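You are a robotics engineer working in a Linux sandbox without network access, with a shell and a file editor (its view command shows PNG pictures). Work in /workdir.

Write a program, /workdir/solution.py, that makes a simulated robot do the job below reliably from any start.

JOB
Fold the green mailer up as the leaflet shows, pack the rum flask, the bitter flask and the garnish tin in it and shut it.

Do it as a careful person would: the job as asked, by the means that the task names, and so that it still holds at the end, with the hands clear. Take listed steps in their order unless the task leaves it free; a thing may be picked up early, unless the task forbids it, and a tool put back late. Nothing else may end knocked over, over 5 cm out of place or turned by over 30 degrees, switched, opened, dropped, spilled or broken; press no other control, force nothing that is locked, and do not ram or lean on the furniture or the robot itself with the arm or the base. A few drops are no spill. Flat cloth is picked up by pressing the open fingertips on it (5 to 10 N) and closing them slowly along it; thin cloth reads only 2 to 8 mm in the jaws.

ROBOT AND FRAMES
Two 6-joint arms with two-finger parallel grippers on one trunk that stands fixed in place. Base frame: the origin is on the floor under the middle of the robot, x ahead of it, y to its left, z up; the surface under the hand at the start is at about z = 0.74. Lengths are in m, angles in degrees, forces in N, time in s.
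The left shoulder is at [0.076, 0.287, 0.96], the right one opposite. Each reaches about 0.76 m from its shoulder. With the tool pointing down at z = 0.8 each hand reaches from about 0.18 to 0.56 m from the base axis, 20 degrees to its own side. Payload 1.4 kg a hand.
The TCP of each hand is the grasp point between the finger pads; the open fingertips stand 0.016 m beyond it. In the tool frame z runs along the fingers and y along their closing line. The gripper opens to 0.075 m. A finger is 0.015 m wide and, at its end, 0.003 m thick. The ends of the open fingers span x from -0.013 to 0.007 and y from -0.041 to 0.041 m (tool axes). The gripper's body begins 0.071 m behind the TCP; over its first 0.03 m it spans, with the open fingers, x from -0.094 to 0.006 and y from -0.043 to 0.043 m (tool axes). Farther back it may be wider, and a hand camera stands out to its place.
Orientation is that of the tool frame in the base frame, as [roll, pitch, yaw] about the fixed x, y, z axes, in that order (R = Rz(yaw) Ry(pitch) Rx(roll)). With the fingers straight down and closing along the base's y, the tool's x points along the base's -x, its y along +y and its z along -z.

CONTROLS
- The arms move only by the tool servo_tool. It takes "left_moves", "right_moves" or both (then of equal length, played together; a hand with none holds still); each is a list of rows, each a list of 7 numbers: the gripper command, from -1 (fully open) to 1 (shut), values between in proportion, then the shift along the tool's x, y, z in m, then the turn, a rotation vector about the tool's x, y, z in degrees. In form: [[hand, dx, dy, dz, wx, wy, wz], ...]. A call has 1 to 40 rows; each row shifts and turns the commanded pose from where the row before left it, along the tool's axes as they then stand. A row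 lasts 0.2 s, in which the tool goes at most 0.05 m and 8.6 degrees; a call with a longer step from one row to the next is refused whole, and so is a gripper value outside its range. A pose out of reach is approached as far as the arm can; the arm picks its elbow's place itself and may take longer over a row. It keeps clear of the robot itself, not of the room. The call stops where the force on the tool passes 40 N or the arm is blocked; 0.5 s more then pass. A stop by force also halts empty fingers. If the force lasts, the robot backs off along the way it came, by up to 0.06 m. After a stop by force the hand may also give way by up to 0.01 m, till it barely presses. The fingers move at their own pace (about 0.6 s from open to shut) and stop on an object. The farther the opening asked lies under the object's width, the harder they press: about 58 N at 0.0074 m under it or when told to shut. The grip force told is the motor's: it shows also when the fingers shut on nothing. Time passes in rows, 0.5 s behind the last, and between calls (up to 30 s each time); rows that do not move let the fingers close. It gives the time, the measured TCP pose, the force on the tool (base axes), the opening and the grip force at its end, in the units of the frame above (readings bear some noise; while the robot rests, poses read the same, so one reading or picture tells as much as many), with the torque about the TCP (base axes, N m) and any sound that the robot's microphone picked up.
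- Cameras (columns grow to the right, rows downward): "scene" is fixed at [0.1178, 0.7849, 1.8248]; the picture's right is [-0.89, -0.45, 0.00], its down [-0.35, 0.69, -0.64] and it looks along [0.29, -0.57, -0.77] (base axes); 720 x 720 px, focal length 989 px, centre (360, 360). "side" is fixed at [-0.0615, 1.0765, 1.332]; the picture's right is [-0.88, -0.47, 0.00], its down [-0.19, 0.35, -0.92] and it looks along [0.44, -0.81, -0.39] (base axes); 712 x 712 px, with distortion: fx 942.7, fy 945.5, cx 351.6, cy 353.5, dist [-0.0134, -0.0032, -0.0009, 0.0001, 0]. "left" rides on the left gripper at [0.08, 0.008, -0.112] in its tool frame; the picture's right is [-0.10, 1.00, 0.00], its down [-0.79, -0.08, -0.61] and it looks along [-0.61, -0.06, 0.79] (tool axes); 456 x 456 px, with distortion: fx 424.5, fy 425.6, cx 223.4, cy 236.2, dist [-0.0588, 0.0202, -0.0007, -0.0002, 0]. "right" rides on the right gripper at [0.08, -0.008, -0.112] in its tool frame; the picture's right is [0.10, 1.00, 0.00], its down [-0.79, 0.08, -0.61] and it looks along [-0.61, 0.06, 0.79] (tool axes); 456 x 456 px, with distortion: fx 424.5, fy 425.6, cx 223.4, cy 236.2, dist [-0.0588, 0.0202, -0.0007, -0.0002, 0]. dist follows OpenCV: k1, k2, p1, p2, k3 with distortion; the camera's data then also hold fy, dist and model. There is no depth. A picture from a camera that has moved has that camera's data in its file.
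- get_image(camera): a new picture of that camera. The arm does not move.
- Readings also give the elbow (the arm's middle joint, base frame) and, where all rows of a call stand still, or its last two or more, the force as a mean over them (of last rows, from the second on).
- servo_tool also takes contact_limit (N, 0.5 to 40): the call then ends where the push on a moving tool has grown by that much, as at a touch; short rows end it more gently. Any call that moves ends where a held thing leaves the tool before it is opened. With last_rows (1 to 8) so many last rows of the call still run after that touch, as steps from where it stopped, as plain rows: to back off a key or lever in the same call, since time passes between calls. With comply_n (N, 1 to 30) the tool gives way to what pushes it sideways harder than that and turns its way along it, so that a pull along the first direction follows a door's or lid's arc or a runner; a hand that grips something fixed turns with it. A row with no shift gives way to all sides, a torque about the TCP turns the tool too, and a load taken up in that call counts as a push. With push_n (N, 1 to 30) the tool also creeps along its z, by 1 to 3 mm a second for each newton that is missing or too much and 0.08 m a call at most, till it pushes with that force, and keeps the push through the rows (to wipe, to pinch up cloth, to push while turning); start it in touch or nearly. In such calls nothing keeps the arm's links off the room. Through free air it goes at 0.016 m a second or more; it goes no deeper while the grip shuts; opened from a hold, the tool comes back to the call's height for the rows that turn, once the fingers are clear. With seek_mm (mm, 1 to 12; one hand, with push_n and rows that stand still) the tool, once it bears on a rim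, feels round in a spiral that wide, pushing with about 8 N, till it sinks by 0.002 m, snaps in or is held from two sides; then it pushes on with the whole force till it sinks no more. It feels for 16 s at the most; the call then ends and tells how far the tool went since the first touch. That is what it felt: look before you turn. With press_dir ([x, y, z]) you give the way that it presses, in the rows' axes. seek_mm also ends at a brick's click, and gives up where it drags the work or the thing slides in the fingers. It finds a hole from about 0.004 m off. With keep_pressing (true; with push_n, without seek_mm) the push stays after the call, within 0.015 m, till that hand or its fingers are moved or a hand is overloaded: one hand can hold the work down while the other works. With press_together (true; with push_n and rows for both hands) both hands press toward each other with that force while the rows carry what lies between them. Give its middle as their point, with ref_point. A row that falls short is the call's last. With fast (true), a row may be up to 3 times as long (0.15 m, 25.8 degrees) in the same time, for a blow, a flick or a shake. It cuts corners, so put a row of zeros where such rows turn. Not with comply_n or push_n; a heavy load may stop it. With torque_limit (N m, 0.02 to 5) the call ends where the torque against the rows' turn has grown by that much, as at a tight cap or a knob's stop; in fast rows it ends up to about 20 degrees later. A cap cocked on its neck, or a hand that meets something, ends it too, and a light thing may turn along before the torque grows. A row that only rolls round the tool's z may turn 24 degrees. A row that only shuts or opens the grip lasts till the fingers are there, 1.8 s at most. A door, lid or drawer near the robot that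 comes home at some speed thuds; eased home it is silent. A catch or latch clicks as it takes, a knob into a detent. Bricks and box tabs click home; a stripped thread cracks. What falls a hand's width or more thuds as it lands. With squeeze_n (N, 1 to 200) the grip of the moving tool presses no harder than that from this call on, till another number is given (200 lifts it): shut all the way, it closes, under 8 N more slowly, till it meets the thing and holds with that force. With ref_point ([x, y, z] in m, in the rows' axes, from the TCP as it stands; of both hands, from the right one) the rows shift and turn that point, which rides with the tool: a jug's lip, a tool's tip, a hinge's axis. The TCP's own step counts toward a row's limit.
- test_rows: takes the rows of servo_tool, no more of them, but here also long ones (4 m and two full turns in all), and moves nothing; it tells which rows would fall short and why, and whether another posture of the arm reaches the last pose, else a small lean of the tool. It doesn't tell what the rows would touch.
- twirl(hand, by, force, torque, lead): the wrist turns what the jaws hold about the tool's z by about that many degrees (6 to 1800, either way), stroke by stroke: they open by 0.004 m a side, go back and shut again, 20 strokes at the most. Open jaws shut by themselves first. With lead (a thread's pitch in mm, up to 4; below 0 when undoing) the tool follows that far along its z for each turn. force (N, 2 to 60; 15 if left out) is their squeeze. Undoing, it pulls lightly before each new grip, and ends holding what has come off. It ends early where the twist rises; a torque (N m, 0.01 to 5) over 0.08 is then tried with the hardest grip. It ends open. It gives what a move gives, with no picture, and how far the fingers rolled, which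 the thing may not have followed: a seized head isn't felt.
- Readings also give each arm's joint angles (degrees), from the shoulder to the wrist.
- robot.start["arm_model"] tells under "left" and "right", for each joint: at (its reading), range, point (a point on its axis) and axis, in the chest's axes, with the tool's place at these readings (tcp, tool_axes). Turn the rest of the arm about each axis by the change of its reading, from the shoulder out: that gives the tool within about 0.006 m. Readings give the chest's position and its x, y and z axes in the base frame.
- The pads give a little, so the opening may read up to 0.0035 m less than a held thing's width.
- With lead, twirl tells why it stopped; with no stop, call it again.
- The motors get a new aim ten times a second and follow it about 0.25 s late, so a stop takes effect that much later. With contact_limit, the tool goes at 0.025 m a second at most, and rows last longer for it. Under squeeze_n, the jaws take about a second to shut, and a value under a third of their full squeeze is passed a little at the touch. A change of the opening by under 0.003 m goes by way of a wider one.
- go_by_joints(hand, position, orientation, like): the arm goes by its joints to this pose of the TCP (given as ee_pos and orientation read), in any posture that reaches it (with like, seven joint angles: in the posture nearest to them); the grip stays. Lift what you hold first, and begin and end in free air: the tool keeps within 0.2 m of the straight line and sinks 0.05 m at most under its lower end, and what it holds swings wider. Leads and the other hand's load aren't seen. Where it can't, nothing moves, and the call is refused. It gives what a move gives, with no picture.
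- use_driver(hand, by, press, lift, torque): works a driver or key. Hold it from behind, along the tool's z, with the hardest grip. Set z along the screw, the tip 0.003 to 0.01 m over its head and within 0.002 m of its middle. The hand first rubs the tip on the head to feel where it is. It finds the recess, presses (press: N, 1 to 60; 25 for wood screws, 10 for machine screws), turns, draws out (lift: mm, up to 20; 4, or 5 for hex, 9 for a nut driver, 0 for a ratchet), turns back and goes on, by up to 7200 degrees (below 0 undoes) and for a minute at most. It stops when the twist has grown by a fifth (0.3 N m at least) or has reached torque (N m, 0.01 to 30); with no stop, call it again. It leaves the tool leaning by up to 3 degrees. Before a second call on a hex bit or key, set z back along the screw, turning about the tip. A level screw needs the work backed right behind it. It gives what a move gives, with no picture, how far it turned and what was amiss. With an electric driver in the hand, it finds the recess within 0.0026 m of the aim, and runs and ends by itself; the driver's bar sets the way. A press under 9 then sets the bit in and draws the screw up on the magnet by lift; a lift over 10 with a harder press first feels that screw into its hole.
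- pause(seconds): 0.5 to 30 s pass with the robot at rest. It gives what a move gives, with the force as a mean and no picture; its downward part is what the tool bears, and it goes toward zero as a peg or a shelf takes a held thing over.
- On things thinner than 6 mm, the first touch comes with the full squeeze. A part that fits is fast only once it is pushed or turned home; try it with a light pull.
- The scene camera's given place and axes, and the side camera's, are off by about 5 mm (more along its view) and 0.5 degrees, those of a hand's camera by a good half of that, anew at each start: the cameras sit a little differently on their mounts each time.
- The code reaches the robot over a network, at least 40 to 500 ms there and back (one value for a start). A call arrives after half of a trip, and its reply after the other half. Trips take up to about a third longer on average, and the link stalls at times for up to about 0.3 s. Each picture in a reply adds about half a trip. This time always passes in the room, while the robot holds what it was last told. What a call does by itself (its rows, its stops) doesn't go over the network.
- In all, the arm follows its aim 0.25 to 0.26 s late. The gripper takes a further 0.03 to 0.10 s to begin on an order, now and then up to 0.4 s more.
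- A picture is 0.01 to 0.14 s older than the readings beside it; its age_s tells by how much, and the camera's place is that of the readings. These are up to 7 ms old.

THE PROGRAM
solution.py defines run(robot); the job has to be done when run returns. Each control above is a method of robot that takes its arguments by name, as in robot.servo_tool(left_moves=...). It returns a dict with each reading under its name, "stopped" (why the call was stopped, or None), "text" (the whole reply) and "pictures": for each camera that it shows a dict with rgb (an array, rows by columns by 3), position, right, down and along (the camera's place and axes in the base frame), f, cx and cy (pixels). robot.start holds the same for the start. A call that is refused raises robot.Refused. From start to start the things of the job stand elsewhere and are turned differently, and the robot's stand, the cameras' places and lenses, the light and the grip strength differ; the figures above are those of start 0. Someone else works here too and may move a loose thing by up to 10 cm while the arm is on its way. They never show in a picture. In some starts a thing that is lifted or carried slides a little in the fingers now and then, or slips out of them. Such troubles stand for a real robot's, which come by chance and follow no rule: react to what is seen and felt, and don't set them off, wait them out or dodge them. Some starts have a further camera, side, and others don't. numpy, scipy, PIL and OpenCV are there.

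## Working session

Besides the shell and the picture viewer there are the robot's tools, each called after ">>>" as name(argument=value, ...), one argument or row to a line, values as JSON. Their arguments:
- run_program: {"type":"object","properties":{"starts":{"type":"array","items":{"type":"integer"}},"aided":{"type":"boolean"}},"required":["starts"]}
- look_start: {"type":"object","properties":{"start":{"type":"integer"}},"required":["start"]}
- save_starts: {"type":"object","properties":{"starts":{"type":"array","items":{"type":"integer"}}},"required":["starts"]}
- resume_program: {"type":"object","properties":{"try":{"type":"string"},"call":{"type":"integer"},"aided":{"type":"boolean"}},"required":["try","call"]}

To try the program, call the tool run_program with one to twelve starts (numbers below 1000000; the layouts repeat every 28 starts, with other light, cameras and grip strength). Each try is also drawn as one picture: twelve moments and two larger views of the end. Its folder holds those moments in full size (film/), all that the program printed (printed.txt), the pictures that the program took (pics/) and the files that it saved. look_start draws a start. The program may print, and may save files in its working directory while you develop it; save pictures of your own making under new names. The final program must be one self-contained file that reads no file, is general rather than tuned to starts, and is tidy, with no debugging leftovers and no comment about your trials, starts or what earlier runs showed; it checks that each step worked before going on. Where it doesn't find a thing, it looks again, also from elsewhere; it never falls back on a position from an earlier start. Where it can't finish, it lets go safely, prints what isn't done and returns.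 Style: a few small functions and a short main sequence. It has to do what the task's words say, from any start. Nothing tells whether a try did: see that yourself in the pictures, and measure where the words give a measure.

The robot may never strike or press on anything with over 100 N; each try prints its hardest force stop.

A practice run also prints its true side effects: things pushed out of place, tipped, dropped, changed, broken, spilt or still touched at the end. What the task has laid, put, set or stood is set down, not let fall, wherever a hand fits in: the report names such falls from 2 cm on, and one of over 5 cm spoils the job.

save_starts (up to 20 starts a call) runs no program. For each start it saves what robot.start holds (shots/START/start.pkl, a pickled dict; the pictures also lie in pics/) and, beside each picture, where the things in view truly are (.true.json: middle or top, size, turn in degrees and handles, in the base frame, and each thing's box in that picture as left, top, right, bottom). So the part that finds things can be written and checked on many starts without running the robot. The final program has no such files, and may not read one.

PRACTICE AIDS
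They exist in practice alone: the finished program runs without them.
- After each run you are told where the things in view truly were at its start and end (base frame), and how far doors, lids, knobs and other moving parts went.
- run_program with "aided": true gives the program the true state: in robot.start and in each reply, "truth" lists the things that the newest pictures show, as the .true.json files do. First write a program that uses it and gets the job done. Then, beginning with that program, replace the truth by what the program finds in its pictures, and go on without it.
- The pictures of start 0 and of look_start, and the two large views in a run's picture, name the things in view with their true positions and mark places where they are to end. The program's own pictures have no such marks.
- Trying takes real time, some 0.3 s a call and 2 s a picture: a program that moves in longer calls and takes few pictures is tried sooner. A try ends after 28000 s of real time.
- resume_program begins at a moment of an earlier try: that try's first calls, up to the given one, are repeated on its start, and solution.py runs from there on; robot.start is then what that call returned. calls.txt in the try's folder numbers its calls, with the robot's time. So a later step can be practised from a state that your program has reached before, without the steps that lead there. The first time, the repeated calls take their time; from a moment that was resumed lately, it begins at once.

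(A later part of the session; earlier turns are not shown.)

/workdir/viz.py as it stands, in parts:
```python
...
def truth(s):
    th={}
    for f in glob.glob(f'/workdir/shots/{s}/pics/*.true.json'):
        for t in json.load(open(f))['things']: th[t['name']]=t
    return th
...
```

```bash
cd /workdir; ls; ls dev runs; cat dev/core.py; cat dev/steps.py
```

```text
dev
mont.py
pics
runs
shots
solution.py
start0
viz.py
dev:
__pycache__
aid.py
arm0.py
arm1.py
cal0.py
cal1.py
chk.py
core.py
fit0.py
kin.py
lay.py
model.py
shape.py
srch.py
steps.py

runs:
003_start26
004_start26
005_start0
005_start26
006_start26
007_start26
008_start26
009_start26
010_start26
011_start26
012_start26
013_start26
014_start26
015_start26
016_start26
017_start26
018_start26
019_start26
020_start26
021_start26
022_start26
023_start26
024_start26
025_start26
from collections import namedtuple
import numpy as np
from model import *
TIP = np.array([0.002, 0, 0.016])
OTHER = {"left": "right", "right": "left"}


def attitude(right, back, camera):
    """A hand that points down with its camera toward that bearing, then leans to the box's right and back."""
    return rot(X, -back) @ rot(Y, right) @ rot(Z, camera) @ np.diag([1.0, -1, -1])


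Spot = namedtuple("Spot", "pose width load", defaults=(np.zeros(6),))
STIFFNESS = np.array([260, 320, 260, 23, 14, 12.0])


def hand_at(B, tip, angles, width=0.0, finger=None, push=(0, 0, 0)):
    """The hand with its fingertips, or the one toward `finger`, at tip (mm, box frame B), pushing so many N."""
    R = attitude(*angles)
    side = 0 if finger is None else np.sign(R[:, 1] @ finger)
    arm = R @ (TIP + Y * side * width / 2000)
    load = np.r_[B[:3, :3] @ push, B[:3, :3] @ np.cross(arm, push)]
    return Spot(B @ frame(np.asarray(tip) / 1000 - arm, R), width, load)


def on_panel(name, folds, x, y, under=0.0):
    """Where the flat blank's point (x, y) lies at these folds; `under` mm off the middle, to its underside."""
    return apply(panel_frames(folds)[name], (x, y, -under))


class Trouble(Exception):
    pass


class Arms:
    """Both arms: keeps the commanded poses and corrects them by each arm's measured joint offsets."""

    def __init__(self, robot):
        self.robot, self.last = robot, robot.start
        self.offsets = {h: np.zeros(6) for h in SIDE}
        self.sink = {h: 0.0 for h in SIDE}
        self.aim = {h: self.reading(h) for h in SIDE}
        self.spot = {h: Spot(self.aim[h], 0) for h in SIDE}
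        self.grip = {h: min(75.0, self.width(h)) if self.last[h + "_finger_force"] < 5 else 0.0 for h in SIDE}

    def reading(self, hand):
        R = Rotation.from_euler("xyz", self.last[hand + "_orientation"], degrees=True).as_matrix()
        return frame(self.last[hand + "_ee_pos"], R)

    def width(self, hand):
        return self.last[hand + "_gripper_width"] * 1000

    def to_aim(self, hand, T, load=np.zeros(6)):
        T = frame(Z * self.sink[hand]) @ T
        if margin(hand, T) < 0:
            raise Trouble("the %s arm cannot reach a pose %s %s" % (hand, T[:3, 3].round(3), joints(hand, T)))
        q = joints(hand, T)
        return forward(hand, q - self.offsets[hand] + np.degrees(jacobian(hand, q, T[:3, 3]).T @ load / STIFFNESS))

    def from_aim(self, hand, T):
        return frame(-Z * self.sink[hand]) @ forward(hand, joints(hand, T) + self.offsets[hand])

    def pose(self, hand):
        return self.from_aim(hand, self.reading(hand))

    def tip(self, hand, B):
        return apply(np.linalg.inv(B) @ self.pose(hand), TIP) * 1000

    def move(self, paths, step=30, turn=8.0, settle=0, **options):
        """Plays paths {hand: [(pose, opening), ...]} together, at most step mm and turn degrees a row."""
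        rows = {h: [] for h in paths}
        for stage in zip(*paths.values()):
            goals = {h: (self.to_aim(h, s.pose, s.load), s.width) for h, s in zip(paths, stage)}
            self.spot.update(zip(paths, stage))
            steps = {h: (T[:3, 3] - self.aim[h][:3, 3], turn_of(self.aim[h][:3, :3].T @ T[:3, :3]))
                     for h, (T, _) in goals.items()}
            n = 1 + int(max(max(np.linalg.norm(d) * 1000 / step, np.linalg.norm(w) / turn) for d, w in steps.values()))
            for h, (d, w) in steps.items():
                R, (T, width) = self.aim[h][:3, :3], goals[h]
                for opening in np.linspace(self.grip[h], width, n + 1)[1:]:
                    rows[h].append([float(v) for v in (np.clip(1 - opening / 37.5, -1, 1), *(R.T @ d / n), *(w / n))])
                    R = R @ Rotation.from_rotvec(w / n, degrees=True).as_matrix()
                self.aim[h], self.grip[h] = T, width
        for h in rows:
            rows[h] += [[rows[h][-1][0]] + [0.0] * 6] * settle
        for i in range(0, len(rows[h]), 40):
            self.last = self.robot.servo_tool(**{h + "_moves": rows[h][i:i + 40] for h in rows}, **options)
            if self.last["stopped"] or "short by" in self.last["text"]:
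                print('STOP', self.last["stopped"], [l for l in self.last["text"].split('\n') if 'short by' in l])
                self.aim.update({h: self.reading(h) for h in rows})
                return False
        return True

    def travel(self, goals, **options):
        """Goes through free air to goals {hand: (pose, opening)}, by the joints."""
        ends = {h: (joints(h, self.from_aim(h, self.aim[h])), joints(h, T)) for h, (T, *_) in goals.items()}
        for h, (T, *_) in goals.items():
            self.to_aim(h, T)
        n = 1 + int(max(abs(b - a).max() for a, b in ends.values()) / 5)
        return self.move({h: [Spot(forward(h, a + (b - a) * t), goals[h][1]) for t in np.linspace(0, 1, n + 1)[1:]]
                          for h, (a, b) in ends.items()}, step=48, turn=8.4, **options)

    def jaws(self, hand, width, rows=3, **options):
        return self.move({hand: [self.spot[hand]._replace(width=width)]}, settle=rows, **options)
from aid import *
WORK = frame((0.385, 0.25, TABLE), rot(Z, -90))
HAND = {-1: "left", 1: "right"}
NAME = {-1: "left ", 1: "right "}


def mirrored(s, angles):
    """Hand angles given for the box's right side, for side s."""
    right, back, camera = angles
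    return (right, back, camera) if s > 0 else (-right, back, -180 - camera)


def at(B, s, tip, angles, width=0.0, finger=None, push=(0, 0, 0)):
    """hand_at for side s, given as for the right side."""
    m = np.array([s, 1, 1])
    return hand_at(B, m * tip, mirrored(s, angles), width, None if finger is None else m * finger, m * push)


def backed(spot, mm, width=None):
    """The hand drawn back along its fingers."""
    return Spot(spot.pose @ frame(-Z * mm / 1000), spot.width if width is None else width)


def raised(spot, mm, width=None):
    return Spot(frame(Z * mm / 1000) @ spot.pose, spot.width if width is None else width)


def between(keys, t):
    """The row of keys {t: values} at t."""
    ts = sorted(keys)
    return np.array([np.interp(t, ts, column) for column in np.array([keys[k] for k in ts], float).T])


def pin(A, B, s, tip, angles, force=20):
    h, x, y = HAND[s], *tip
    A.move({h: [at(B, s, (x, y, 14), angles)]})
    A.move({h: [at(B, s, (x, y, 0), angles)]}, step=5, settle=1)
    A.move({h: [at(B, s, (x, y, CARD), angles, push=(0, 0, -force))]}, step=8, settle=1)


def unpin(A, s, mm=40):
    h = HAND[s]
    A.move({h: [raised(A.spot[h], 0)]}, step=10)
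    A.move({h: [raised(A.spot[h], mm)]})


def first_fold(A):
    B = true_box(A); h = 'left'; x = -35
    def P(z, a, w, push=(0, 0, 0)): return hand_at(B, (x, -48, z), (0, a, 180), w, Y, push)
    A.travel({'right': Spot(frame((.3, -.2, .95), axes(-Z, -X)), 0), h: P(60, 0, 75)})
    for n in range(5):
        A.move({h: [P(10, -2, 75)]}); A.move({h: [P(-1, -2, 75)]}, step=5, settle=1)
        A.move({h: [P(2.8, -3, 75, (0, 0, -20))]}, step=8, settle=1)
        F = (0, 6, -22)
        A.move({h: [P(2.8, -3, 70, F)._replace(width=45)]}, settle=4, squeeze_n=18 if n == 0 else 14); rep(A, B, 'sq', 'l', 'front')
        w = A.width(h)
        A.move({h: [P(2.8, a, w, F)._replace(width=45) for a in (9, 18, 27)]}, turn=3); rep(A, B, 'rot', 'l', 'front')
        A.move({h: [P(2.8, 24, w, (0, 0, -12))._replace(width=75)]}, settle=2)
        A.move({h: [P(15, 10, 75)]}, settle=1); B = true_box(A)
        if true_folds(A)['front'] > 13: break
    th = true_folds(A)['front']; lam = 38
    e = on_panel('front', {'front': th}, x, -119.4, 1.4); tip = np.array([x, e[1] + (e[2] - 3) * np.tan(np.radians(lam)), 3])
    Q = lambda p, w: hand_at(B, p, (0, -lam, 180), w, -Y)
    A.move({h: [P(35, 0, 75), Q(tip + (0, -30, 25), 45), Q(tip + (0, -22, 0), 45)]})
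    A.move({h: [Q(tip + (0, 1, 0), 45)]}, step=8)
    A.move({h: [Q(tip + (0, 1, 0), 18)]}, step=4, settle=1, squeeze_n=200); rep(A, B, 'near', 'l', 'front')
    r = 63 - (e[2] - 3) / np.cos(np.radians(lam))
    R = lambda a, t, w=0: hand_at(B, on_panel('front', {'front': a}, x, -56.5 - r), (0, t - 90, 180), w)
    A.move({h: [R(th + (90 - lam - th) * k, 90 - lam, 14 * (1 - k) - 8 * k) for k in (.15, .3, .45, .6, .8, 1)]}, step=6, settle=2); rep(A, B, 'arc', 'l', 'front')
    A.move({h: [R(a, a) for a in (60, 70, 80, 90)]}, step=8, settle=1); rep(A, B, 'upright', 'l', 'front')


def held_at(A, h, B):
    """The hand's pose in the frame of the box that it holds."""
    return np.linalg.inv(B) @ A.pose(h)


def carry(A, h, goal):
    B = true_box(A); G = held_at(A, h, B)
    w, d = turn_of(goal[:3, :3] @ B[:3, :3].T), goal[:3, 3] - B[:3, 3]
    A.move({h: [Spot(frame(B[:3, 3] + d * t + Z * z, rot(Z, w[2] * t) @ B[:3, :3]) @ G, 0)
                for t, z in ((0, .004), (.25, .004), (.5, .004), (.75, .004), (1, .004), (1, 0))]}, step=15, turn=6, settle=1)


def about(point, axis, deg):
    p = np.asarray(point) / 1000
    return frame(p, rot(axis, deg)) @ frame(-p)


LID = {15: (55, -20, -90, 18), 50: (68, -15, -90, 16), 70: (68, 10, -65, 12), 90: (60, 15, -60, 9), 110: (45, 15, -60, 5)}


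def lid_spot(B, a, x=120):
    *angles, under = between(LID, a)
    return hand_at(B, on_panel('right wing', {'back': a}, x, 182, under), angles)


def let_go_wall(A, B, s):
    """Opens the hand that holds the front wall, giving way to the wall as it springs back."""
    h = HAND[s]; T = A.spot[h].pose
    A.move({h: [Spot(frame(B[:3, :3] @ (0, -.004 * k, 0)) @ T, 15 * k) for k in range(1, 6)]}, settle=2)
    A.move({h: [raised(A.spot[h], 50)]})


def back_wall(A):
    B = true_box(A); G = held_at(A, 'left', B); tip = apply(G, TIP) * 1000
    up = lambda k: Spot(B @ frame((0, .015 * k, .1 * k)) @ about(tip, Y, -15 * k) @ G, 0)
    start = lid_spot(B, 28)
    out = Spot(frame(B[:3, :3] @ (.06, 0, .01)) @ start.pose, 0)
    A.move({'left': [up(.5), up(1)]}, step=15); rep(A, B, 'lifted', 'l', 'front', 'back')
    print(things(A).get('green mailer right lid wing', {}).get('centre'))
    A.travel({'right': backed(out, 50)}); A.move({'right': [out, start]}, step=15, settle=1); rep(A, B, 'under', 'r', 'front', 'back'); snap(A)
    A.move({'left': [up(.5), up(0)]}, step=10, settle=1); rep(A, B, 'down', 'l', 'front', 'back')
    let_go_wall(A, B, -1); rep(A, B, 'free', 'l', 'front', 'back')
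    base = (15, -28, 0)
    A.move({'left': [at(B, -1, (10, -20, 90), base), at(B, -1, (10, 10, 50), base)]}); pin(A, B, -1, (10, 10), base); rep(A, B, 'pin', 'l', 'front', 'back')
    B = true_box(A)
    for a in ((35, 45, 55), (65, 75, 85), (95, 105)):
        A.move({'right': [lid_spot(B, b) for b in a]}, step=12); rep(A, B, 'fold%d' % a[-1], 'r', 'back', 'lid', 'right wing')
    A.move({'right': [lid_spot(B, b) for b in (90, 75, 60, 45)]}, settle=1); rep(A, B, 'rest', 'r', 'back', 'lid', 'right wing')
    unpin(A, -1, 60)
    A.move({'left': [at(B, -1, (155, 10, 70), OUTER)]}); pin(A, B, -1, (155, 10), OUTER); rep(A, B, 'pin', 'l', 'front', 'back')
    B = true_box(A)
    for a in ((55, 70, 85), (100, 115, 130), (140, 150), (157,)):
        A.move({'right': [lid_spot(B, b) for b in a]}, step=12, settle=1); rep(A, B, 'fold%d' % a[-1], 'r', 'back', 'lid', 'right wing', 'front')
    snap(A)
    A.move({'right': [lid_spot(B, b) for b in (145, 130, 115, 100, 85, 70)]}, settle=1); rep(A, B, 'rest', 'r', 'back', 'lid', 'right wing', 'front')


OUTER = (45, 0, -90)
```

```bash
cd /workdir; cat dev/kin.py dev/model.py dev/aid.py; cat solution.py
```

```text
import numpy as np
from scipy.spatial.transform import Rotation

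SIDE = {"left": 1.0, "right": -1.0}
LOW = np.array([-148, -88, 2, -88, 2, -118.0])
HIGH = np.array([173, 118, 175, 88, 178, 118.0])


def unit(v):
    v = np.asarray(v, float)
    return v / np.linalg.norm(v)


def rot(axis, deg):
    return Rotation.from_rotvec(unit(axis) * np.radians(deg)).as_matrix()


def frame(p=(0, 0, 0), R=None):
    T = np.eye(4)
    T[:3, 3] = p
    if R is not None:
        T[:3, :3] = R
    return T


def apply(T, P):
    return np.asarray(P, float) @ T[:3, :3].T + T[:3, 3]


def axes(z, x):
    z = unit(z)
    x = unit(np.asarray(x, float) - z * np.dot(z, x))
    return np.column_stack([x, np.cross(z, x), z])


def turn_of(R):
    return np.degrees(Rotation.from_matrix(R).as_rotvec())


X, Y, Z = np.eye(3)


def joints(hand, T):
    """Joint angles (degrees) that put the hand at pose T, or None."""
    s = SIDE[hand]
    R = T[:3, :3]
    w = T[:3, 3] - R @ [0.044, 0, 0.1663] - [0.06, 0.3 * s, 0.96]
    q1 = np.arctan2(w[1], w[0])
    R = rot(Z, -np.degrees(q1)) @ R
    z = R[:, 2]
    q5 = np.arcsin(np.clip(z[1], -1, 1))
    pitch = np.arctan2(-z[0], -z[2])
    r = np.hypot(w[0], w[1]) - 0.02 + 0.074 * np.sin(pitch)
    h = w[2] + 0.074 * np.cos(pitch)
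    a, b, d = 0.264, np.hypot(0.245, 0.06), np.hypot(r, h)
    if d > a + b or d < 0.05:
        return None
    q2 = np.arctan2(r, h) - np.arccos((a * a + d * d - b * b) / (2 * a * d))
    q3 = np.pi - np.arccos((a * a + b * b - d * d) / (2 * a * b)) + np.arctan2(0.06, 0.245)
    q4 = pitch - q2 - q3 + np.pi
    M = (rot(Y, np.degrees(pitch)) @ rot(X, np.degrees(q5))).T @ R
    q6 = np.arctan2(-M[1, 0], -M[0, 0])
    q = np.degrees([-s * q1, q2, q3, q4, s * q5, s * q6])
    q[4] += 90
    return q


def margin(hand, T):
    """Degrees left to the nearest joint limit at pose T (negative: out of reach)."""
    q = joints(hand, T)
    if q is None:
        return -90.0
    return float(min((q - LOW).min(), (HIGH - q).min(), (q[2] - 13.8) / 2))


def chain(hand, q):
    """Frames of the six joints and of the TCP at joint angles q."""
    s = SIDE[hand]
    steps = [((0.06, 0.3 * s, 0.96), Z, -s * q[0]), ((0.02, 0, 0), Y, q[1]), ((0, 0, 0.264), Y, q[2] - 90),
             ((0.245, 0, 0.06), Y, q[3] - 90), ((0, 0, -0.074), X, s * (q[4] - 90)), ((0, 0, 0), Z, s * q[5])]
    T, out = np.eye(4), []
    for p, a, deg in steps:
        T = T @ frame(p, rot(a, deg))
        out.append(T)
    return out + [T @ frame((-0.044, 0, -0.1663), np.diag([-1.0, 1, -1]))]


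def forward(hand, q):
    return chain(hand, q)[-1]


def jacobian(hand, q, point):
    """How a point of the hand (base frame) moves and turns with each joint, per radian."""
    s = SIDE[hand]
    columns = []
    for F, axis in zip(chain(hand, q), (-s * Z, Y, Y, Y, s * X, s * Z)):
        a = F[:3, :3] @ axis
        columns.append(np.r_[np.cross(a, point - F[:3, 3]), a])
    return np.array(columns).T
import numpy as np
from kin import *
TABLE, CARD = 0.74, 2.8


def make_panels():
    """name: (parent, point on the crease, outward direction, outline), in mm on the flat blank."""
    both = lambda half: half + [(-x, y) for x, y in half[::-1]]
    panels = {"base": (None, None, None, both([(98.2, -56.5), (98.2, 56.5)])),
              "front": ("base", (0, -56.5), -Y, both([(3, -109), (8, -112), (11, -119.4), (95, -119.4), (95, -56.5)])),
              "back": ("base", (0, 56.5), Y, both([(95, 56.5), (95, 119.5)])),
              "lid": ("back", (0, 119.5), Y, both([(87.2, 119.5), (87.2, 229.2)])),
              "flap": ("lid", (0, 229.2), Y,
                       both([(82.6, 229.2), (82.6, 265), (80, 274), (76.5, 279.4), (70.5, 283.6), (62, 285.8)]))}
    ear = [(95, 59.3), (147.8, 62.5), (147.8, 101.8), (123, 115.7), (95, 117.3)]
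    wing = [(87.2, 122), (100.5, 125.1), (110.5, 130.9), (120.5, 139.6), (130.5, 151.6), (141.4, 168.5),
            (141.4, 203.8), (87.2, 222.8)]
    strip = lambda a, b, c, d: [(a, -c), (b, -d), (b, d), (a, c)]
    for s, side in ((-1, "left "), (1, "right ")):
        for name, parent, x, outline in (("front ear", "front", 95, [(a, -b) for a, b in ear]),
                                         ("back ear", "back", 95, ear), ("wing", "lid", 87.2, wing),
                                         ("outer", "base", 98.2, strip(98.2, 161.3, 57.7, 57.7)),
                                         ("top", side + "outer", 161.3, strip(161.3, 168, 53.9, 53.9)),
                                         ("inner", side + "top", 168, strip(168, 229.6, 53.8, 50.8))):
            panels[side + name] = (parent, (s * x, 0), s * X, [(s * a, b) for a, b in outline])
    return panels


PANELS = make_panels()


def panel_frames(folds):
    """For each panel, the motion (mm) from its place on the flat blank to its place at these fold angles."""
    frames = {"base": frame((0, 0, CARD / 2))}
    for name, (parent, point, out, _) in PANELS.items():
        if parent:
            R, p = rot(np.cross(out, Z), folds.get(name, 0.0)), np.array([*point, 0])
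            frames[name] = frames[parent] @ frame(p - R @ p, R)
    return frames
from core import *
OFF={26:{'left':np.array([0.38,0.37,-0.29,0.16,1.23,-0.99]),'right':np.array([-0.63,1.1,-1.71,2.22,-0.14,-0.96])}}
NAMES={'front':'front wall','back':'back wall','lid':'lid','flap':'tuck flap'}
for s in('left ','right '): NAMES.update({s+'front ear':s+'front ear',s+'back ear':s+'back ear',s+'wing':s+'lid wing',s+'outer':s+'outer wall',s+'top':s+'wall top',s+'inner':s+'inner wall'})
def things(A): return {t['name']:t for t in A.last['truth']}
def true_folds(A):
    t=things(A); return {k:t['green mailer '+v]['now'] for k,v in NAMES.items() if 'green mailer '+v in t}
def true_box(A,full=False):
    t=things(A);f=true_folds(A);F=panel_frames(f);P=[];Q=[]
    if 'green mailer' in t: P.append([0,0,1.4]);Q.append(t['green mailer']['centre'])
    for n in f:
        par,pt,out,poly=PANELS[n];p=par
        while p!='base' and p in f: p=PANELS[p][0]
        if p!='base': continue
        poly=np.array(poly);P.append(apply(F[n],[*(poly.min(0)+poly.max(0))/2,0]));Q.append(t['green mailer '+NAMES[n]]['centre'])
    P=np.array(P)/1000;Q=np.array(Q);p,q=P-P.mean(0),Q-Q.mean(0)
    if full:
        R=Rotation.align_vectors(q,p)[0].as_matrix();return frame(Q.mean(0)-R@P.mean(0),R)
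    R=rot(Z,np.degrees(np.arctan2((p[:,0]*q[:,1]-p[:,1]*q[:,0]).sum(),(p[:,:2]*q[:,:2]).sum())))
    return frame([*(Q.mean(0)-R@P.mean(0))[:2],TABLE],R)
def rep(A,B,tag,hands='',*names):
    f=true_folds(A);D=np.linalg.inv(B)@true_box(A,True);s=lambda v,k=0:' '.join('%.*f'%(k,x) for x in v);o=[tag]
    for h in SIDE:
        if h[0] in hands: o.append('%s[%s] e[%s] F[%s] w%.1f'%(h[0],s(A.tip(h,B)),s(B[:3,:3].T@(A.reading(h)-A.aim[h])[:3,3]*1000),s(B[:3,:3].T@A.last[h+'_wrist_force']),A.width(h)))
    print(*o,*['%s=%s'%(n.replace('left ','l').replace('right ','r'),f.get(n)) for n in names],'box[%s|%s]'%(s(D[:3,3]*1000),s(turn_of(D[:3,:3]),1)))
def setup(robot,s=26):
    A=Arms(robot);A.offsets=OFF[s];A.sink={'left':.001,'right':.001};A.spot={h:Spot(A.pose(h),A.grip[h]) for h in SIDE};return A
def snap(A,c='side'): A.robot.get_image(camera=c)
import sys,pickle; sys.path[:0]=['/workdir/dev']
from steps import *
def run(robot):
    A=setup(robot);B=true_box(A);h='left'
    base=(35,-20,-90)
    A.travel({'right':at(B,1,(30,0,70),base),h:at(B,-1,(245,0,60),(10,0,-90),70)});pin(A,B,1,(30,0),base,22);rep(A,B,'pin','r')
    N=('left outer','left top','left inner');B=true_box(A)
    def E(a,d,l,f=0):
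        u=np.array([np.cos(np.radians(a)),0,np.sin(np.radians(a))])
        return at(B,-1,np.array([98.2,0,0])+u*(131.4+d)+(0,0,-1.5),(l,0,-90),70,X,push=-f*u)
    for lean,f,top in((6,8,14),(15,8,14),(30,8,14),(45,8,14),(6,13,40)):
        A.move({h:[raised(E(0,10,lean),10)]});A.move({h:[raised(E(0,8,lean),-2)]},step=5,settle=1)
        A.move({h:[raised(E(0,-1,lean),-2),raised(E(0,0,lean,f),-2)]},step=4,settle=1);rep(A,B,'push%d'%lean,'l',*N);print('  pad',(apply(np.linalg.inv(B)@A.pose(h),TIP+Y*np.sign(attitude(-lean,0,-90)[0,1])*-A.width(h)/2000)*1000).round(1))
        for a in ((4,8,14),(20,26),(33,40))[:1 if top<20 else 3]:
            A.move({h:[E(b,0,lean,f) for b in a]},step=20);rep(A,B,'lift%d'%a[-1],'l',*N)
        A.move({h:[E(top,25,lean)]},settle=1);B=true_box(A)
```

```bash
cd /workdir; cat dev/srch.py dev/chk.py dev/shape.py; cat viz.py mont.py
```

```text
from chk import *
from core import *
import itertools
def box_at(x,y,yaw=-90): return frame((x,y,TABLE),rot(Z,yaw))
def _pts(poly,s=2.5):
    poly=np.array(poly,float);lo,hi=poly.min(0),poly.max(0)
    g=np.stack(np.meshgrid(np.arange(lo[0],hi[0],s),np.arange(lo[1],hi[1],s)),-1).reshape(-1,2);g=np.c_[g,0*g[:,0]]
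    e=np.vstack([a+(b-a)*np.linspace(0,1,int(np.linalg.norm(b-a)/1.5)+2)[:,None] for a,b in zip(poly,np.roll(poly,-1,0))])
    return np.vstack([g[pdist(g,poly)<-1.39],np.c_[e,0*e[:,0]]])
PP={n:_pts(p[3]) for n,p in PANELS.items()}
def tree(folds,names):
    F=panel_frames(folds);return cKDTree(np.vstack([apply(F[n],PP[n]) for n in names]),balanced_tree=False,compact_nodes=False)
def rate(h,Bs,tip,ang,w,finger,trees,others,touch,items=False):
    """least slack (mm / deg) of one pose, with its name"""
    out=[]
    for B in Bs:
        T=hand_at(B,tip,ang,w,finger).pose;m=margin(h,T);out.append((m,'joint'))
        if m<0: return (m-60,'joint')
        L=links(h,joints(h,T));low=L[(L[:,2]<.92)&(abs(L[:,1])<.42)]
        if len(low): out.append(((low[:,0].min()-.15)*1000,'trunk'))
    T=hand_at(np.eye(4),tip,ang,w,finger).pose;f=fingers(w/1000);d=16-f[:,2]*1000
    f=apply(T,f)*1000;b=apply(T,BODY[h])*1000;L=apply(np.linalg.inv(B),L)*1000;allp=np.vstack([b,L])
    out.append((allp[:,2].min()-5,'table'));out.append(((f[:,2]+12-d*.25)[d>8].min(),'ftable'))
    if items: 
        k=allp[:,0]>items
        if k.any(): out.append((allp[k,2].min()-32,'items'))
    if min(out)[0]<0: return (min(out)[0]-30,min(out)[1])
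    out.append((trees[0].query(allp,distance_upper_bound=30)[0].min()-4,'body'))
    if trees[1] is not None: out.append((trees[1].query(f,distance_upper_bound=30)[0].min()*1.5,'finger'))
    for Fi,poly,sg in trees[2]:
        p=apply(Fi,f);k=(pdist(p*[1,1,0],poly)<-1.39)&(d>touch)
        if k.any(): out.append(((-sg*p[k,2]-1.4)[:].min()*2+8,'touch'))
    if others is not None: out.append((others.query(np.vstack([allp,f]),distance_upper_bound=50)[0].min()-12,'hand'))
    return min(out)
def prep(h,Bs,wp,other):
    names=list(PANELS);t=wp.get('on',[]);fo=wp['folds']
    trees=[tree(fo,names),tree(fo,[n for n in names if n not in t and n not in wp.get('skip',[])]),[(np.linalg.inv(panel_frames(fo)[n]),PANELS[n][3],wp.get('sign',1)) for n in t]]
    o=wp.get('other',other)
    if o is not None:
        B=Bs[-1];o=cKDTree(apply(np.linalg.inv(B),np.vstack(list(cloud(OTHER[h],hand_at(B,*o).pose,o[2] if len(o)>2 else 0).values())))*1000)
    return trees,o
def check(h,Bs,wps,angs,other=None,touch=8,items=False):
    for wp,a in zip(wps,angs):
        trees,o=prep(h,Bs,wp,other);r=rate(h,Bs,wp['tip'],a,wp.get('w',0),wp.get('finger'),trees,o,touch,items)
        print('  ',np.round(wp['tip']),a,'%.0f %s'%r,[joints(h,hand_at(B,wp['tip'],a,wp.get('w',0),wp.get('finger')).pose).round().astype(int).tolist() if r[1]=='joint' and r[0]>-149 else '' for B in Bs])
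def search(h,Bs,wps,rights,backs,cams,other=None,touch=8,items=False,cap=14,smooth=.02):
    G=np.array(list(itertools.product(rights,backs,cams)),float);Rq=Rotation.from_matrix([attitude(*g) for g in G]).as_quat()
    D=np.degrees(2*np.arccos(np.clip(abs(Rq@Rq.T),0,1)));C=smooth*D+(D/30)**2*smooth*30;cost=None;back=[]
    for wp in wps:
        trees,o=prep(h,Bs,wp,other)
        s=np.array([rate(h,Bs,wp['tip'],g,wp.get('w',0),wp.get('finger'),trees,o,touch,items)[0] for g in G])
        c=(np.maximum(cap-s,0)/5)**2
        if cost is None: cost=c
        else: M=cost[:,None]+C;back.append(M.argmin(0));cost=M.min(0)+c
    k=[cost.argmin()]
    for b in back[::-1]: k.append(b[k[-1]])
    angs=[tuple(int(v) for v in G[i]) for i in k[::-1]];check(h,Bs,wps,angs,other,touch,items);return angs
import cv2
from model import *
from shape import *
from scipy.spatial import cKDTree
def cloud(h,T,w):
    q=joints(h,T); f=fingers(w/1000)
    parts={'tip':apply(T,f[f[:,2]>.004]),'fing':apply(T,f[f[:,2]<=.004]),'body':apply(T,BODY[h][BODY[h][:,0]<.02]),'cam':apply(T,BODY[h][BODY[h][:,0]>=.02])}
    if q is not None: parts['arm']=links(h,q)
    return parts
def pdist(P,poly):
    a=np.array(poly,float);b=np.roll(a,-1,0);d=b-a;p=P[:,None,:2]-a
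    t=np.clip((p*d).sum(2)/(d*d).sum(1),0,1);e=np.linalg.norm(p-t[...,None]*d,axis=2).min(1)
    cr=((a[:,1]>P[:,1:2])!=(b[:,1]>P[:,1:2]))&(P[:,:1]<a[:,0]+(P[:,1:2]-a[:,1])*d[:,0]/(d[:,1]+1e-9))
    e[cr.sum(1)%2==1]=0
    return np.hypot(e,P[:,2])-1.4
def clear(h,T,w,B,folds,other=None,lim=8,skip=()):
    out=[];F=panel_frames(folds);C=cloud(h,T,w)
    for part,P in C.items():
        P=apply(np.linalg.inv(B),P)*1000
        if part!='tip':
            if P[:,2].min()<lim: out.append((P[:,2].min(),part,'table'))
        for n,(_,_,_,poly) in PANELS.items():
            if n in skip or (part=='tip' and n=='base'): continue
            d=pdist(apply(np.linalg.inv(F[n]),P),poly).min()
            if d<lim: out.append((d,part,n))
    if other:
        O=cloud(*other);tree=cKDTree(np.vstack(list(O.values())))
        for part,P in C.items():
            d=tree.query(P)[0].min()*1000
            if d<lim+15: out.append((d,part,'HAND'))
    return ' '.join('%s/%s:%.0f'%(a,b.replace('left ','l').replace('right ','r').replace(' ',''),d) for d,a,b in sorted(out))
def draw(hands,B,folds,views=((0,0),(90,0),(0,89)),size=420,k=.85,c=(0,0,90)):
    ims=[]
    for az,el in views:
        im=np.full((size,size,3),255,np.uint8);R=rot(X,el)@rot(Z,-az)
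        pr=lambda P:(((np.asarray(P)-c)@R.T)[:,[0,2]]*[k,-k]+size/2).astype(np.int32)
        for (h,T,w),col in zip(hands,((200,80,0),(0,0,200),(0,150,200),(150,0,150))):
            for P in cloud(h,T,w).values():
                u=pr(apply(np.linalg.inv(B),P)*1000);u=u[((u>=0)&(u<size)).all(1)];im[u[:,1],u[:,0]]=col
        for n,F in panel_frames(folds).items(): cv2.polylines(im,[pr(apply(F,np.c_[PANELS[n][3],np.zeros(len(PANELS[n][3]))]))],True,(0,130,0),1)
        ims.append(im)
    return np.hstack(ims)
import numpy as np
from kin import *
def box(x,y,z,s=.008):
    g=[np.linspace(a,b,max(2,int(abs(b-a)/s)+2)) for a,b in (x,y,z)]
    P=np.stack(np.meshgrid(*g,indexing='ij'),-1).reshape(-1,3)
    lo,hi=P.min(0),P.max(0); return P[((P==lo)|(P==hi)).any(1)]
def cyl(a,b,r,s=.012):
    a,b=np.array(a,float),np.array(b,float);z=unit(b-a);R=axes(z,X if abs(z[0])<.9 else Y)
    t=np.linspace(0,2*np.pi,max(6,int(6.3*r/s)),endpoint=False);c=np.c_[np.cos(t),np.sin(t),0*t]@R.T
    return np.vstack([a+(b-a)*u+c*r for u in np.linspace(0,1,max(2,int(np.linalg.norm(b-a)/s)+1))]+[a+c*r/2,b+c*r/2])
D=[0,11,23,34,45,55,62];WID=[10,24,35,45,60,79,95];TH=np.interp(D,[0,20,40,62],[2,5,11,20])
def fingers(w):
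    P=[]
    for d in np.arange(0,62.1,3.1):
        wd,th=np.interp(d,D,WID),np.interp(d,D,TH)
        for x in np.linspace(7-wd,7,max(3,int(wd/6))):
            for s in(-1,1): P+=[(x,s*w*500,16-d),(x,s*(w*500+th),16-d)]
    return np.array(P)/1000
def body(h):
    s=SIDE[h]
    return np.vstack([box((-.088,.006),(-.043,.043),(-.046,-.071)),cyl((-.044,0,-.071),(-.044,0,-.195),.03),cyl((-.014,0,-.125),(.08,.008*s,-.125),.006),box((.066,.098),(.008*s-.014,.008*s+.014),(-.104,-.135))])
BODY={h:body(h) for h in SIDE}
def links(h,q):
    F=chain(h,q)
    return np.vstack([apply(F[3],cyl((0,0,-.074),(.085,0,-.074),.03)),apply(F[3],cyl((0,-.035,0),(0,.035,0),.032)),apply(F[3],cyl((.06,0,-.074),(.03,0,0),.025)),apply(F[2],cyl((0,0,.06),(.245,0,.06),.03,.02)),apply(F[2],cyl((0,-.04,0),(0,.04,0),.045,.02)),apply(F[1],cyl((0,0,0),(0,0,.264),.035,.02))])
import numpy as np,cv2,json,pickle,glob
def project(cam,P):
    P=np.asarray(P,float); d=P-np.asarray(cam['position'])
    x=d@np.asarray(cam['right']);y=d@np.asarray(cam['down']);z=d@np.asarray(cam['along'])
    x=x/z;y=y/z
    if cam.get('dist') is not None:
        k1,k2,p1,p2,k3=cam['dist'];r2=x*x+y*y;g=1+k1*r2+k2*r2*r2+k3*r2**3
        x,y=x*g+2*p1*x*y+p2*(r2+2*x*x),y*g+p1*(r2+2*y*y)+2*p2*x*y
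    return np.stack([cam['f']*x+cam['cx'],cam.get('fy',cam['f'])*y+cam['cy']],-1)
def rectify(cam,c,yaw,z,xr,yr,res):
    a=np.radians(yaw);X,Y=np.meshgrid(np.arange(xr[0],xr[1],res),np.arange(yr[1],yr[0],-res))
    P=np.stack([c[0]+X*np.cos(a)-Y*np.sin(a),c[1]+X*np.sin(a)+Y*np.cos(a),X*0+z],-1)
    uv=project(cam,P).astype(np.float32)
    return cv2.remap(cam['rgb'],uv[...,0]-.5,uv[...,1]-.5,cv2.INTER_CUBIC)
def truth(s):
    th={}
    for f in glob.glob(f'/workdir/shots/{s}/pics/*.true.json'):
        for t in json.load(open(f))['things']: th[t['name']]=t
    return th
def start(s): return pickle.load(open(f'/workdir/shots/{s}/start.pkl','rb'))
import sys,glob,cv2,numpy as np
# usage: mont.py out cols size files...
out,cols,size=sys.argv[1],int(sys.argv[2]),int(sys.argv[3]);fs=sys.argv[4:]
ims=[]
for f in fs:
    im=cv2.imread(f);h,w=im.shape[:2];k=size/max(h,w)
    im=cv2.resize(im,None,fx=k,fy=k,interpolation=cv2.INTER_AREA if k<1 else cv2.INTER_CUBIC)
    c=np.zeros((size,size,3),np.uint8);c[:im.shape[0],:im.shape[1]]=im[:size,:size]
    cv2.putText(c,f.split('/')[-1][:-4],(3,14),0,.45,(255,255,255),1);ims.append(c)
while len(ims)%cols: ims.append(np.zeros((size,size,3),np.uint8))
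cv2.imwrite(out,np.vstack([np.hstack(ims[i:i+cols]) for i in range(0,len(ims),cols)]))
```

View /workdir/start0/pics/000_scene.png

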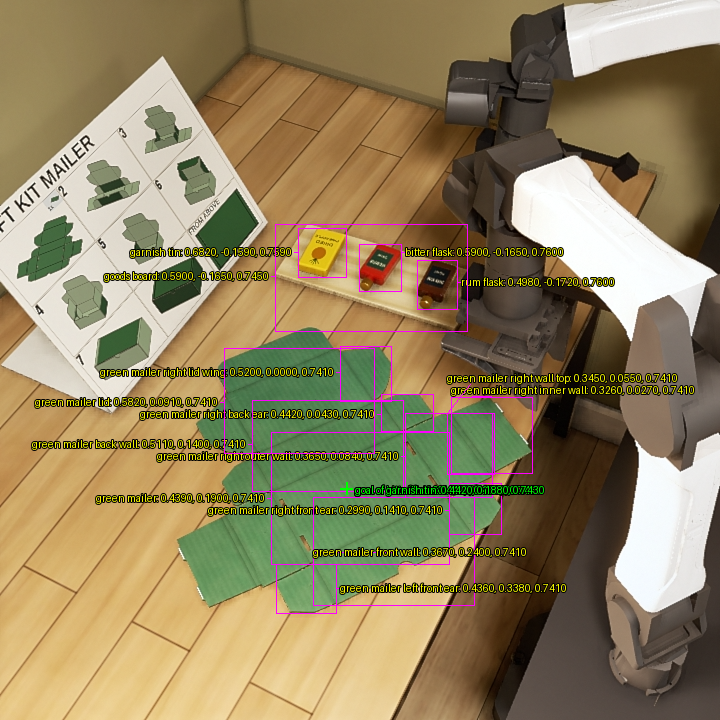

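```bash
cd /workdir; python3 -c "
import viz,json
t=viz.truth(26)
for k,v in t.items(): print(k,{a:b for a,b in v.items() if a not in('name','box')})
"; ls pics | head -50; ls runs/022_start26 runs/022_start26/pics; cat runs/022_start26/printed.txt; cat runs/022_start26/calls.txt | tail -20
```

```text
green mailer {'centre': [0.434, 0.072, 0.741], 'size': [0.196, 0.113, 0.003], 'yaw': -97.0, 'tilt': 0, 'foot_top_z': [0.74, 0.743]}
rum flask {'centre': [0.603, -0.36, 0.76], 'size': [0.042, 0.088, 0.02], 'yaw': 101.0, 'tilt': 0, 'foot_top_z': [0.75, 0.77]}
green mailer inside {'top': [0.437, 0.071, 0.743], 'size': [0.152, 0.086], 'yaw': -97.0}
bitter flask {'centre': [0.585, -0.27, 0.76], 'size': [0.042, 0.088, 0.02], 'yaw': 97.0, 'tilt': 0, 'foot_top_z': [0.75, 0.77]}
garnish tin {'centre': [0.567, -0.18, 0.759], 'size': [0.048, 0.085, 0.018], 'yaw': 104.0, 'tilt': 0, 'foot_top_z': [0.75, 0.768]}
green mailer front wall {'centre': [0.346, 0.082, 0.741], 'moves': 'turns', 'axis': [0.11, 0.99, 0.0], 'pivot': [0.377, 0.078, 0.741], 'now': 0.0, 'shut_open': [90.0, 0.0]}
green mailer right front ear {'centre': [0.334, -0.038, 0.741], 'handles': [[0.335, -0.057, 0.741]], 'moves': 'turns', 'axis': [-0.99, 0.11, 0.0], 'pivot': [0.335, -0.013, 0.741], 'now': -0.0, 'shut_open': [90.0, 0.0]}
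green mailer left front ear {'centre': [0.361, 0.201, 0.741], 'handles': [[0.367, 0.22, 0.741]], 'moves': 'turns', 'axis': [0.99, -0.11, 0.0], 'pivot': [0.356, 0.176, 0.741], 'now': -0.0, 'shut_open': [90.0, 0.0]}
green mailer right outer wall {'centre': [0.419, -0.058, 0.741], 'moves': 'turns', 'axis': [-0.99, 0.11, 0.0], 'pivot': [0.422, -0.026, 0.741], 'now': -0.0, 'shut_open': [90.0, 0.0]}
green mailer right wall top {'centre': [0.415, -0.092, 0.741], 'moves': 'turns', 'axis': [-0.99, 0.11, 0.0], 'pivot': [0.415, -0.089, 0.741], 'now': 0.0, 'shut_open': [90.0, 0.0]}
green mailer right inner wall {'centre': [0.411, -0.126, 0.741], 'handles': [[0.408, -0.149, 0.741]], 'moves': 'turns', 'axis': [-0.99, 0.11, 0.0], 'pivot': [0.414, -0.095, 0.741], 'now': 0.0, 'shut_open': [90.0, 0.0]}
green mailer left outer wall {'centre': [0.448, 0.201, 0.741], 'moves': 'turns', 'axis': [0.99, -0.11, 0.0], 'pivot': [0.445, 0.169, 0.741], 'now': -0.0, 'shut_open': [90.0, 0.0]}
green mailer back wall {'centre': [0.521, 0.062, 0.741], 'moves': 'turns', 'axis': [-0.11, -0.99, 0.0], 'pivot': [0.49, 0.065, 0.741], 'now': -0.0, 'shut_open': [90.0, 0.0]}
green mailer right back ear {'centre': [0.506, -0.057, 0.741], 'handles': [[0.5, -0.076, 0.741]], 'moves': 'turns', 'axis': [-0.99, 0.11, 0.0], 'pivot': [0.511, -0.033, 0.741], 'now': 0.0, 'shut_open': [90.0, 0.0]}
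green mailer left wall top {'centre': [0.452, 0.235, 0.741], 'moves': 'turns', 'axis': [0.99, -0.11, 0.0], 'pivot': [0.452, 0.232, 0.741], 'now': 0.0, 'shut_open': [90.0, 0.0]}
green mailer left inner wall {'centre': [0.456, 0.269, 0.741], 'handles': [[0.459, 0.293, 0.741]], 'moves': 'turns', 'axis': [0.99, -0.11, 0.0], 'pivot': [0.453, 0.239, 0.741], 'now': 0.0, 'shut_open': [90.0, 0.0]}
runs/022_start26:
calls.txt
film
film.png
pics
printed.txt
solution.py

runs/022_start26/pics:
000_left.json
000_left.png
000_right.json
000_right.png
000_scene.json
000_scene.png
000_side.json
000_side.png
044_side.json
044_side.png
pin l[-34 -92 -2] e[-4 16 9] F[-0 5 19] w74.2 front=0.0 box[0 -0 1|0.0 0.0 0.0]
sq l[-35 -89 -2] e[-8 -2 8] F[3 -2 19] w65.2 front=0.1 box[0 -2 1|0.0 0.0 0.1]
rot13 l[-36 -88 8] e[-10 -23 12] F[-1 -9 16] w59.9 front=16.7 box[0 -1 0|0.3 -0.0 0.0]
rot27 l[-36 -84 15] e[-10 -34 22] F[-1 -9 12] w59.4 front=30.4 box[0 -1 0|0.3 -0.0 -0.0]
up l[-35 -87 21] e[0 -0 -0] F[2 1 0] w75.1 front=8.7 box[0 1 0|0.2 -0.0 -0.1]
pin l[-34 -92 -2] e[-4 17 9] F[-0 4 20] w74.8 front=8.7 box[-0 -0 0|0.2 -0.0 -0.0]
sq l[-35 -88 -2] e[-8 -0 8] F[2 -5 19] w64.9 front=8.7 box[-0 -1 0|0.2 -0.0 0.1]
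rot13 l[-35 -86 8] e[-10 -21 12] F[1 -7 18] w62.8 front=25.8 box[-0 -1 0|0.2 0.0 0.1]
rot27 l[-37 -81 15] e[-11 -32 22] F[-1 -7 11] w58.5 front=38.6 box[0 2 0|0.4 0.0 -0.5]
up l[-35 -87 21] e[0 -0 -1] F[1 2 -1] w74.6 front=13.7 box[0 3 0|0.1 -0.0 -0.5]
pin l[-34 -92 -2] e[-5 17 9] F[-1 4 19] w73.9 front=13.7 box[0 0 0|0.0 -0.0 0.0]
sq l[-35 -88 -2] e[-8 -1 8] F[-0 -5 22] w62.8 front=13.7 box[0 -2 0|0.1 -0.0 0.1]
rot13 l[-36 -87 7] e[-11 -23 12] F[1 -6 15] w58.2 front=30.9 box[0 -1 0|0.2 -0.0 0.1]
rot27 l[-37 -83 14] e[-11 -35 22] F[-1 -10 14] w57.6 front=45.3 box[0 -1 0|0.3 -0.0 0.1]
up l[-34 -87 21] e[1 0 -1] F[1 2 -1] w75.1 front=17.1 box[0 0 0|0.3 -0.0 0.1]
under l[-35 -85 17] e[-0 1 0] F[-1 -1 -1] w46.2 front=17.1 box[-0 2 0|0.2 0.0 -0.1]
near l[-35 -96 10] e[0 -0 1] F[0 3 -1] w22.3 front=17.1 box[-1 2 0|0.2 0.0 -0.2]
clamp l[-35 -81 28] e[1 17 17] F[-0 -0 9] w2.8 front=42.5 box[-3 11 0|0.2 -0.0 1.5]
arc l[-37 -80 39] e[-1 3 3] F[0 -2 -1] w2.4 front=46.2 box[-2 6 2|-2.2 -0.0 0.5]
upright l[-36 -52 47] e[-1 4 2] F[-2 -3 0] w2.4 front=85.7 box[-1 8 1|-1.1 -0.0 0.7]
loose l[-36 -55 45] e[-1 1 0] F[-1 -1 0] w10.1 front=50.6 box[-1 35 3|-1.8 0.0 -0.4]
STOP stopped in row 5 (left hand): the held thing left the tool; the commanded pose is now the measured one []
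deep l[-39 -62 20] e[0 0 0] F[2 1 3] w12.5 front=23.0 box[1 45 0|0.4 0.0 -3.2]
grip l[-39 -61 21] e[-4 -5 5] F[1 -3 12] w10.0 front=25.2 box[1 45 0|0.4 0.0 -3.2]
16 27.6 s servo_tool
17 28.9 s servo_tool
18 29.9 s servo_tool
19 31.4 s servo_tool
20 33.0 s servo_tool
21 34.7 s servo_tool
22 36.7 s servo_tool
23 38.2 s servo_tool
24 39.7 s servo_tool
25 40.9 s servo_tool
26 43.2 s servo_tool
27 45.2 s servo_tool
28 47.5 s servo_tool
29 49.2 s servo_tool
30 51.0 s servo_tool
31 53.5 s servo_tool
32 55.0 s servo_tool
33 57.2 s servo_tool
34 58.7 s servo_tool
35 58.9 s get_image
```

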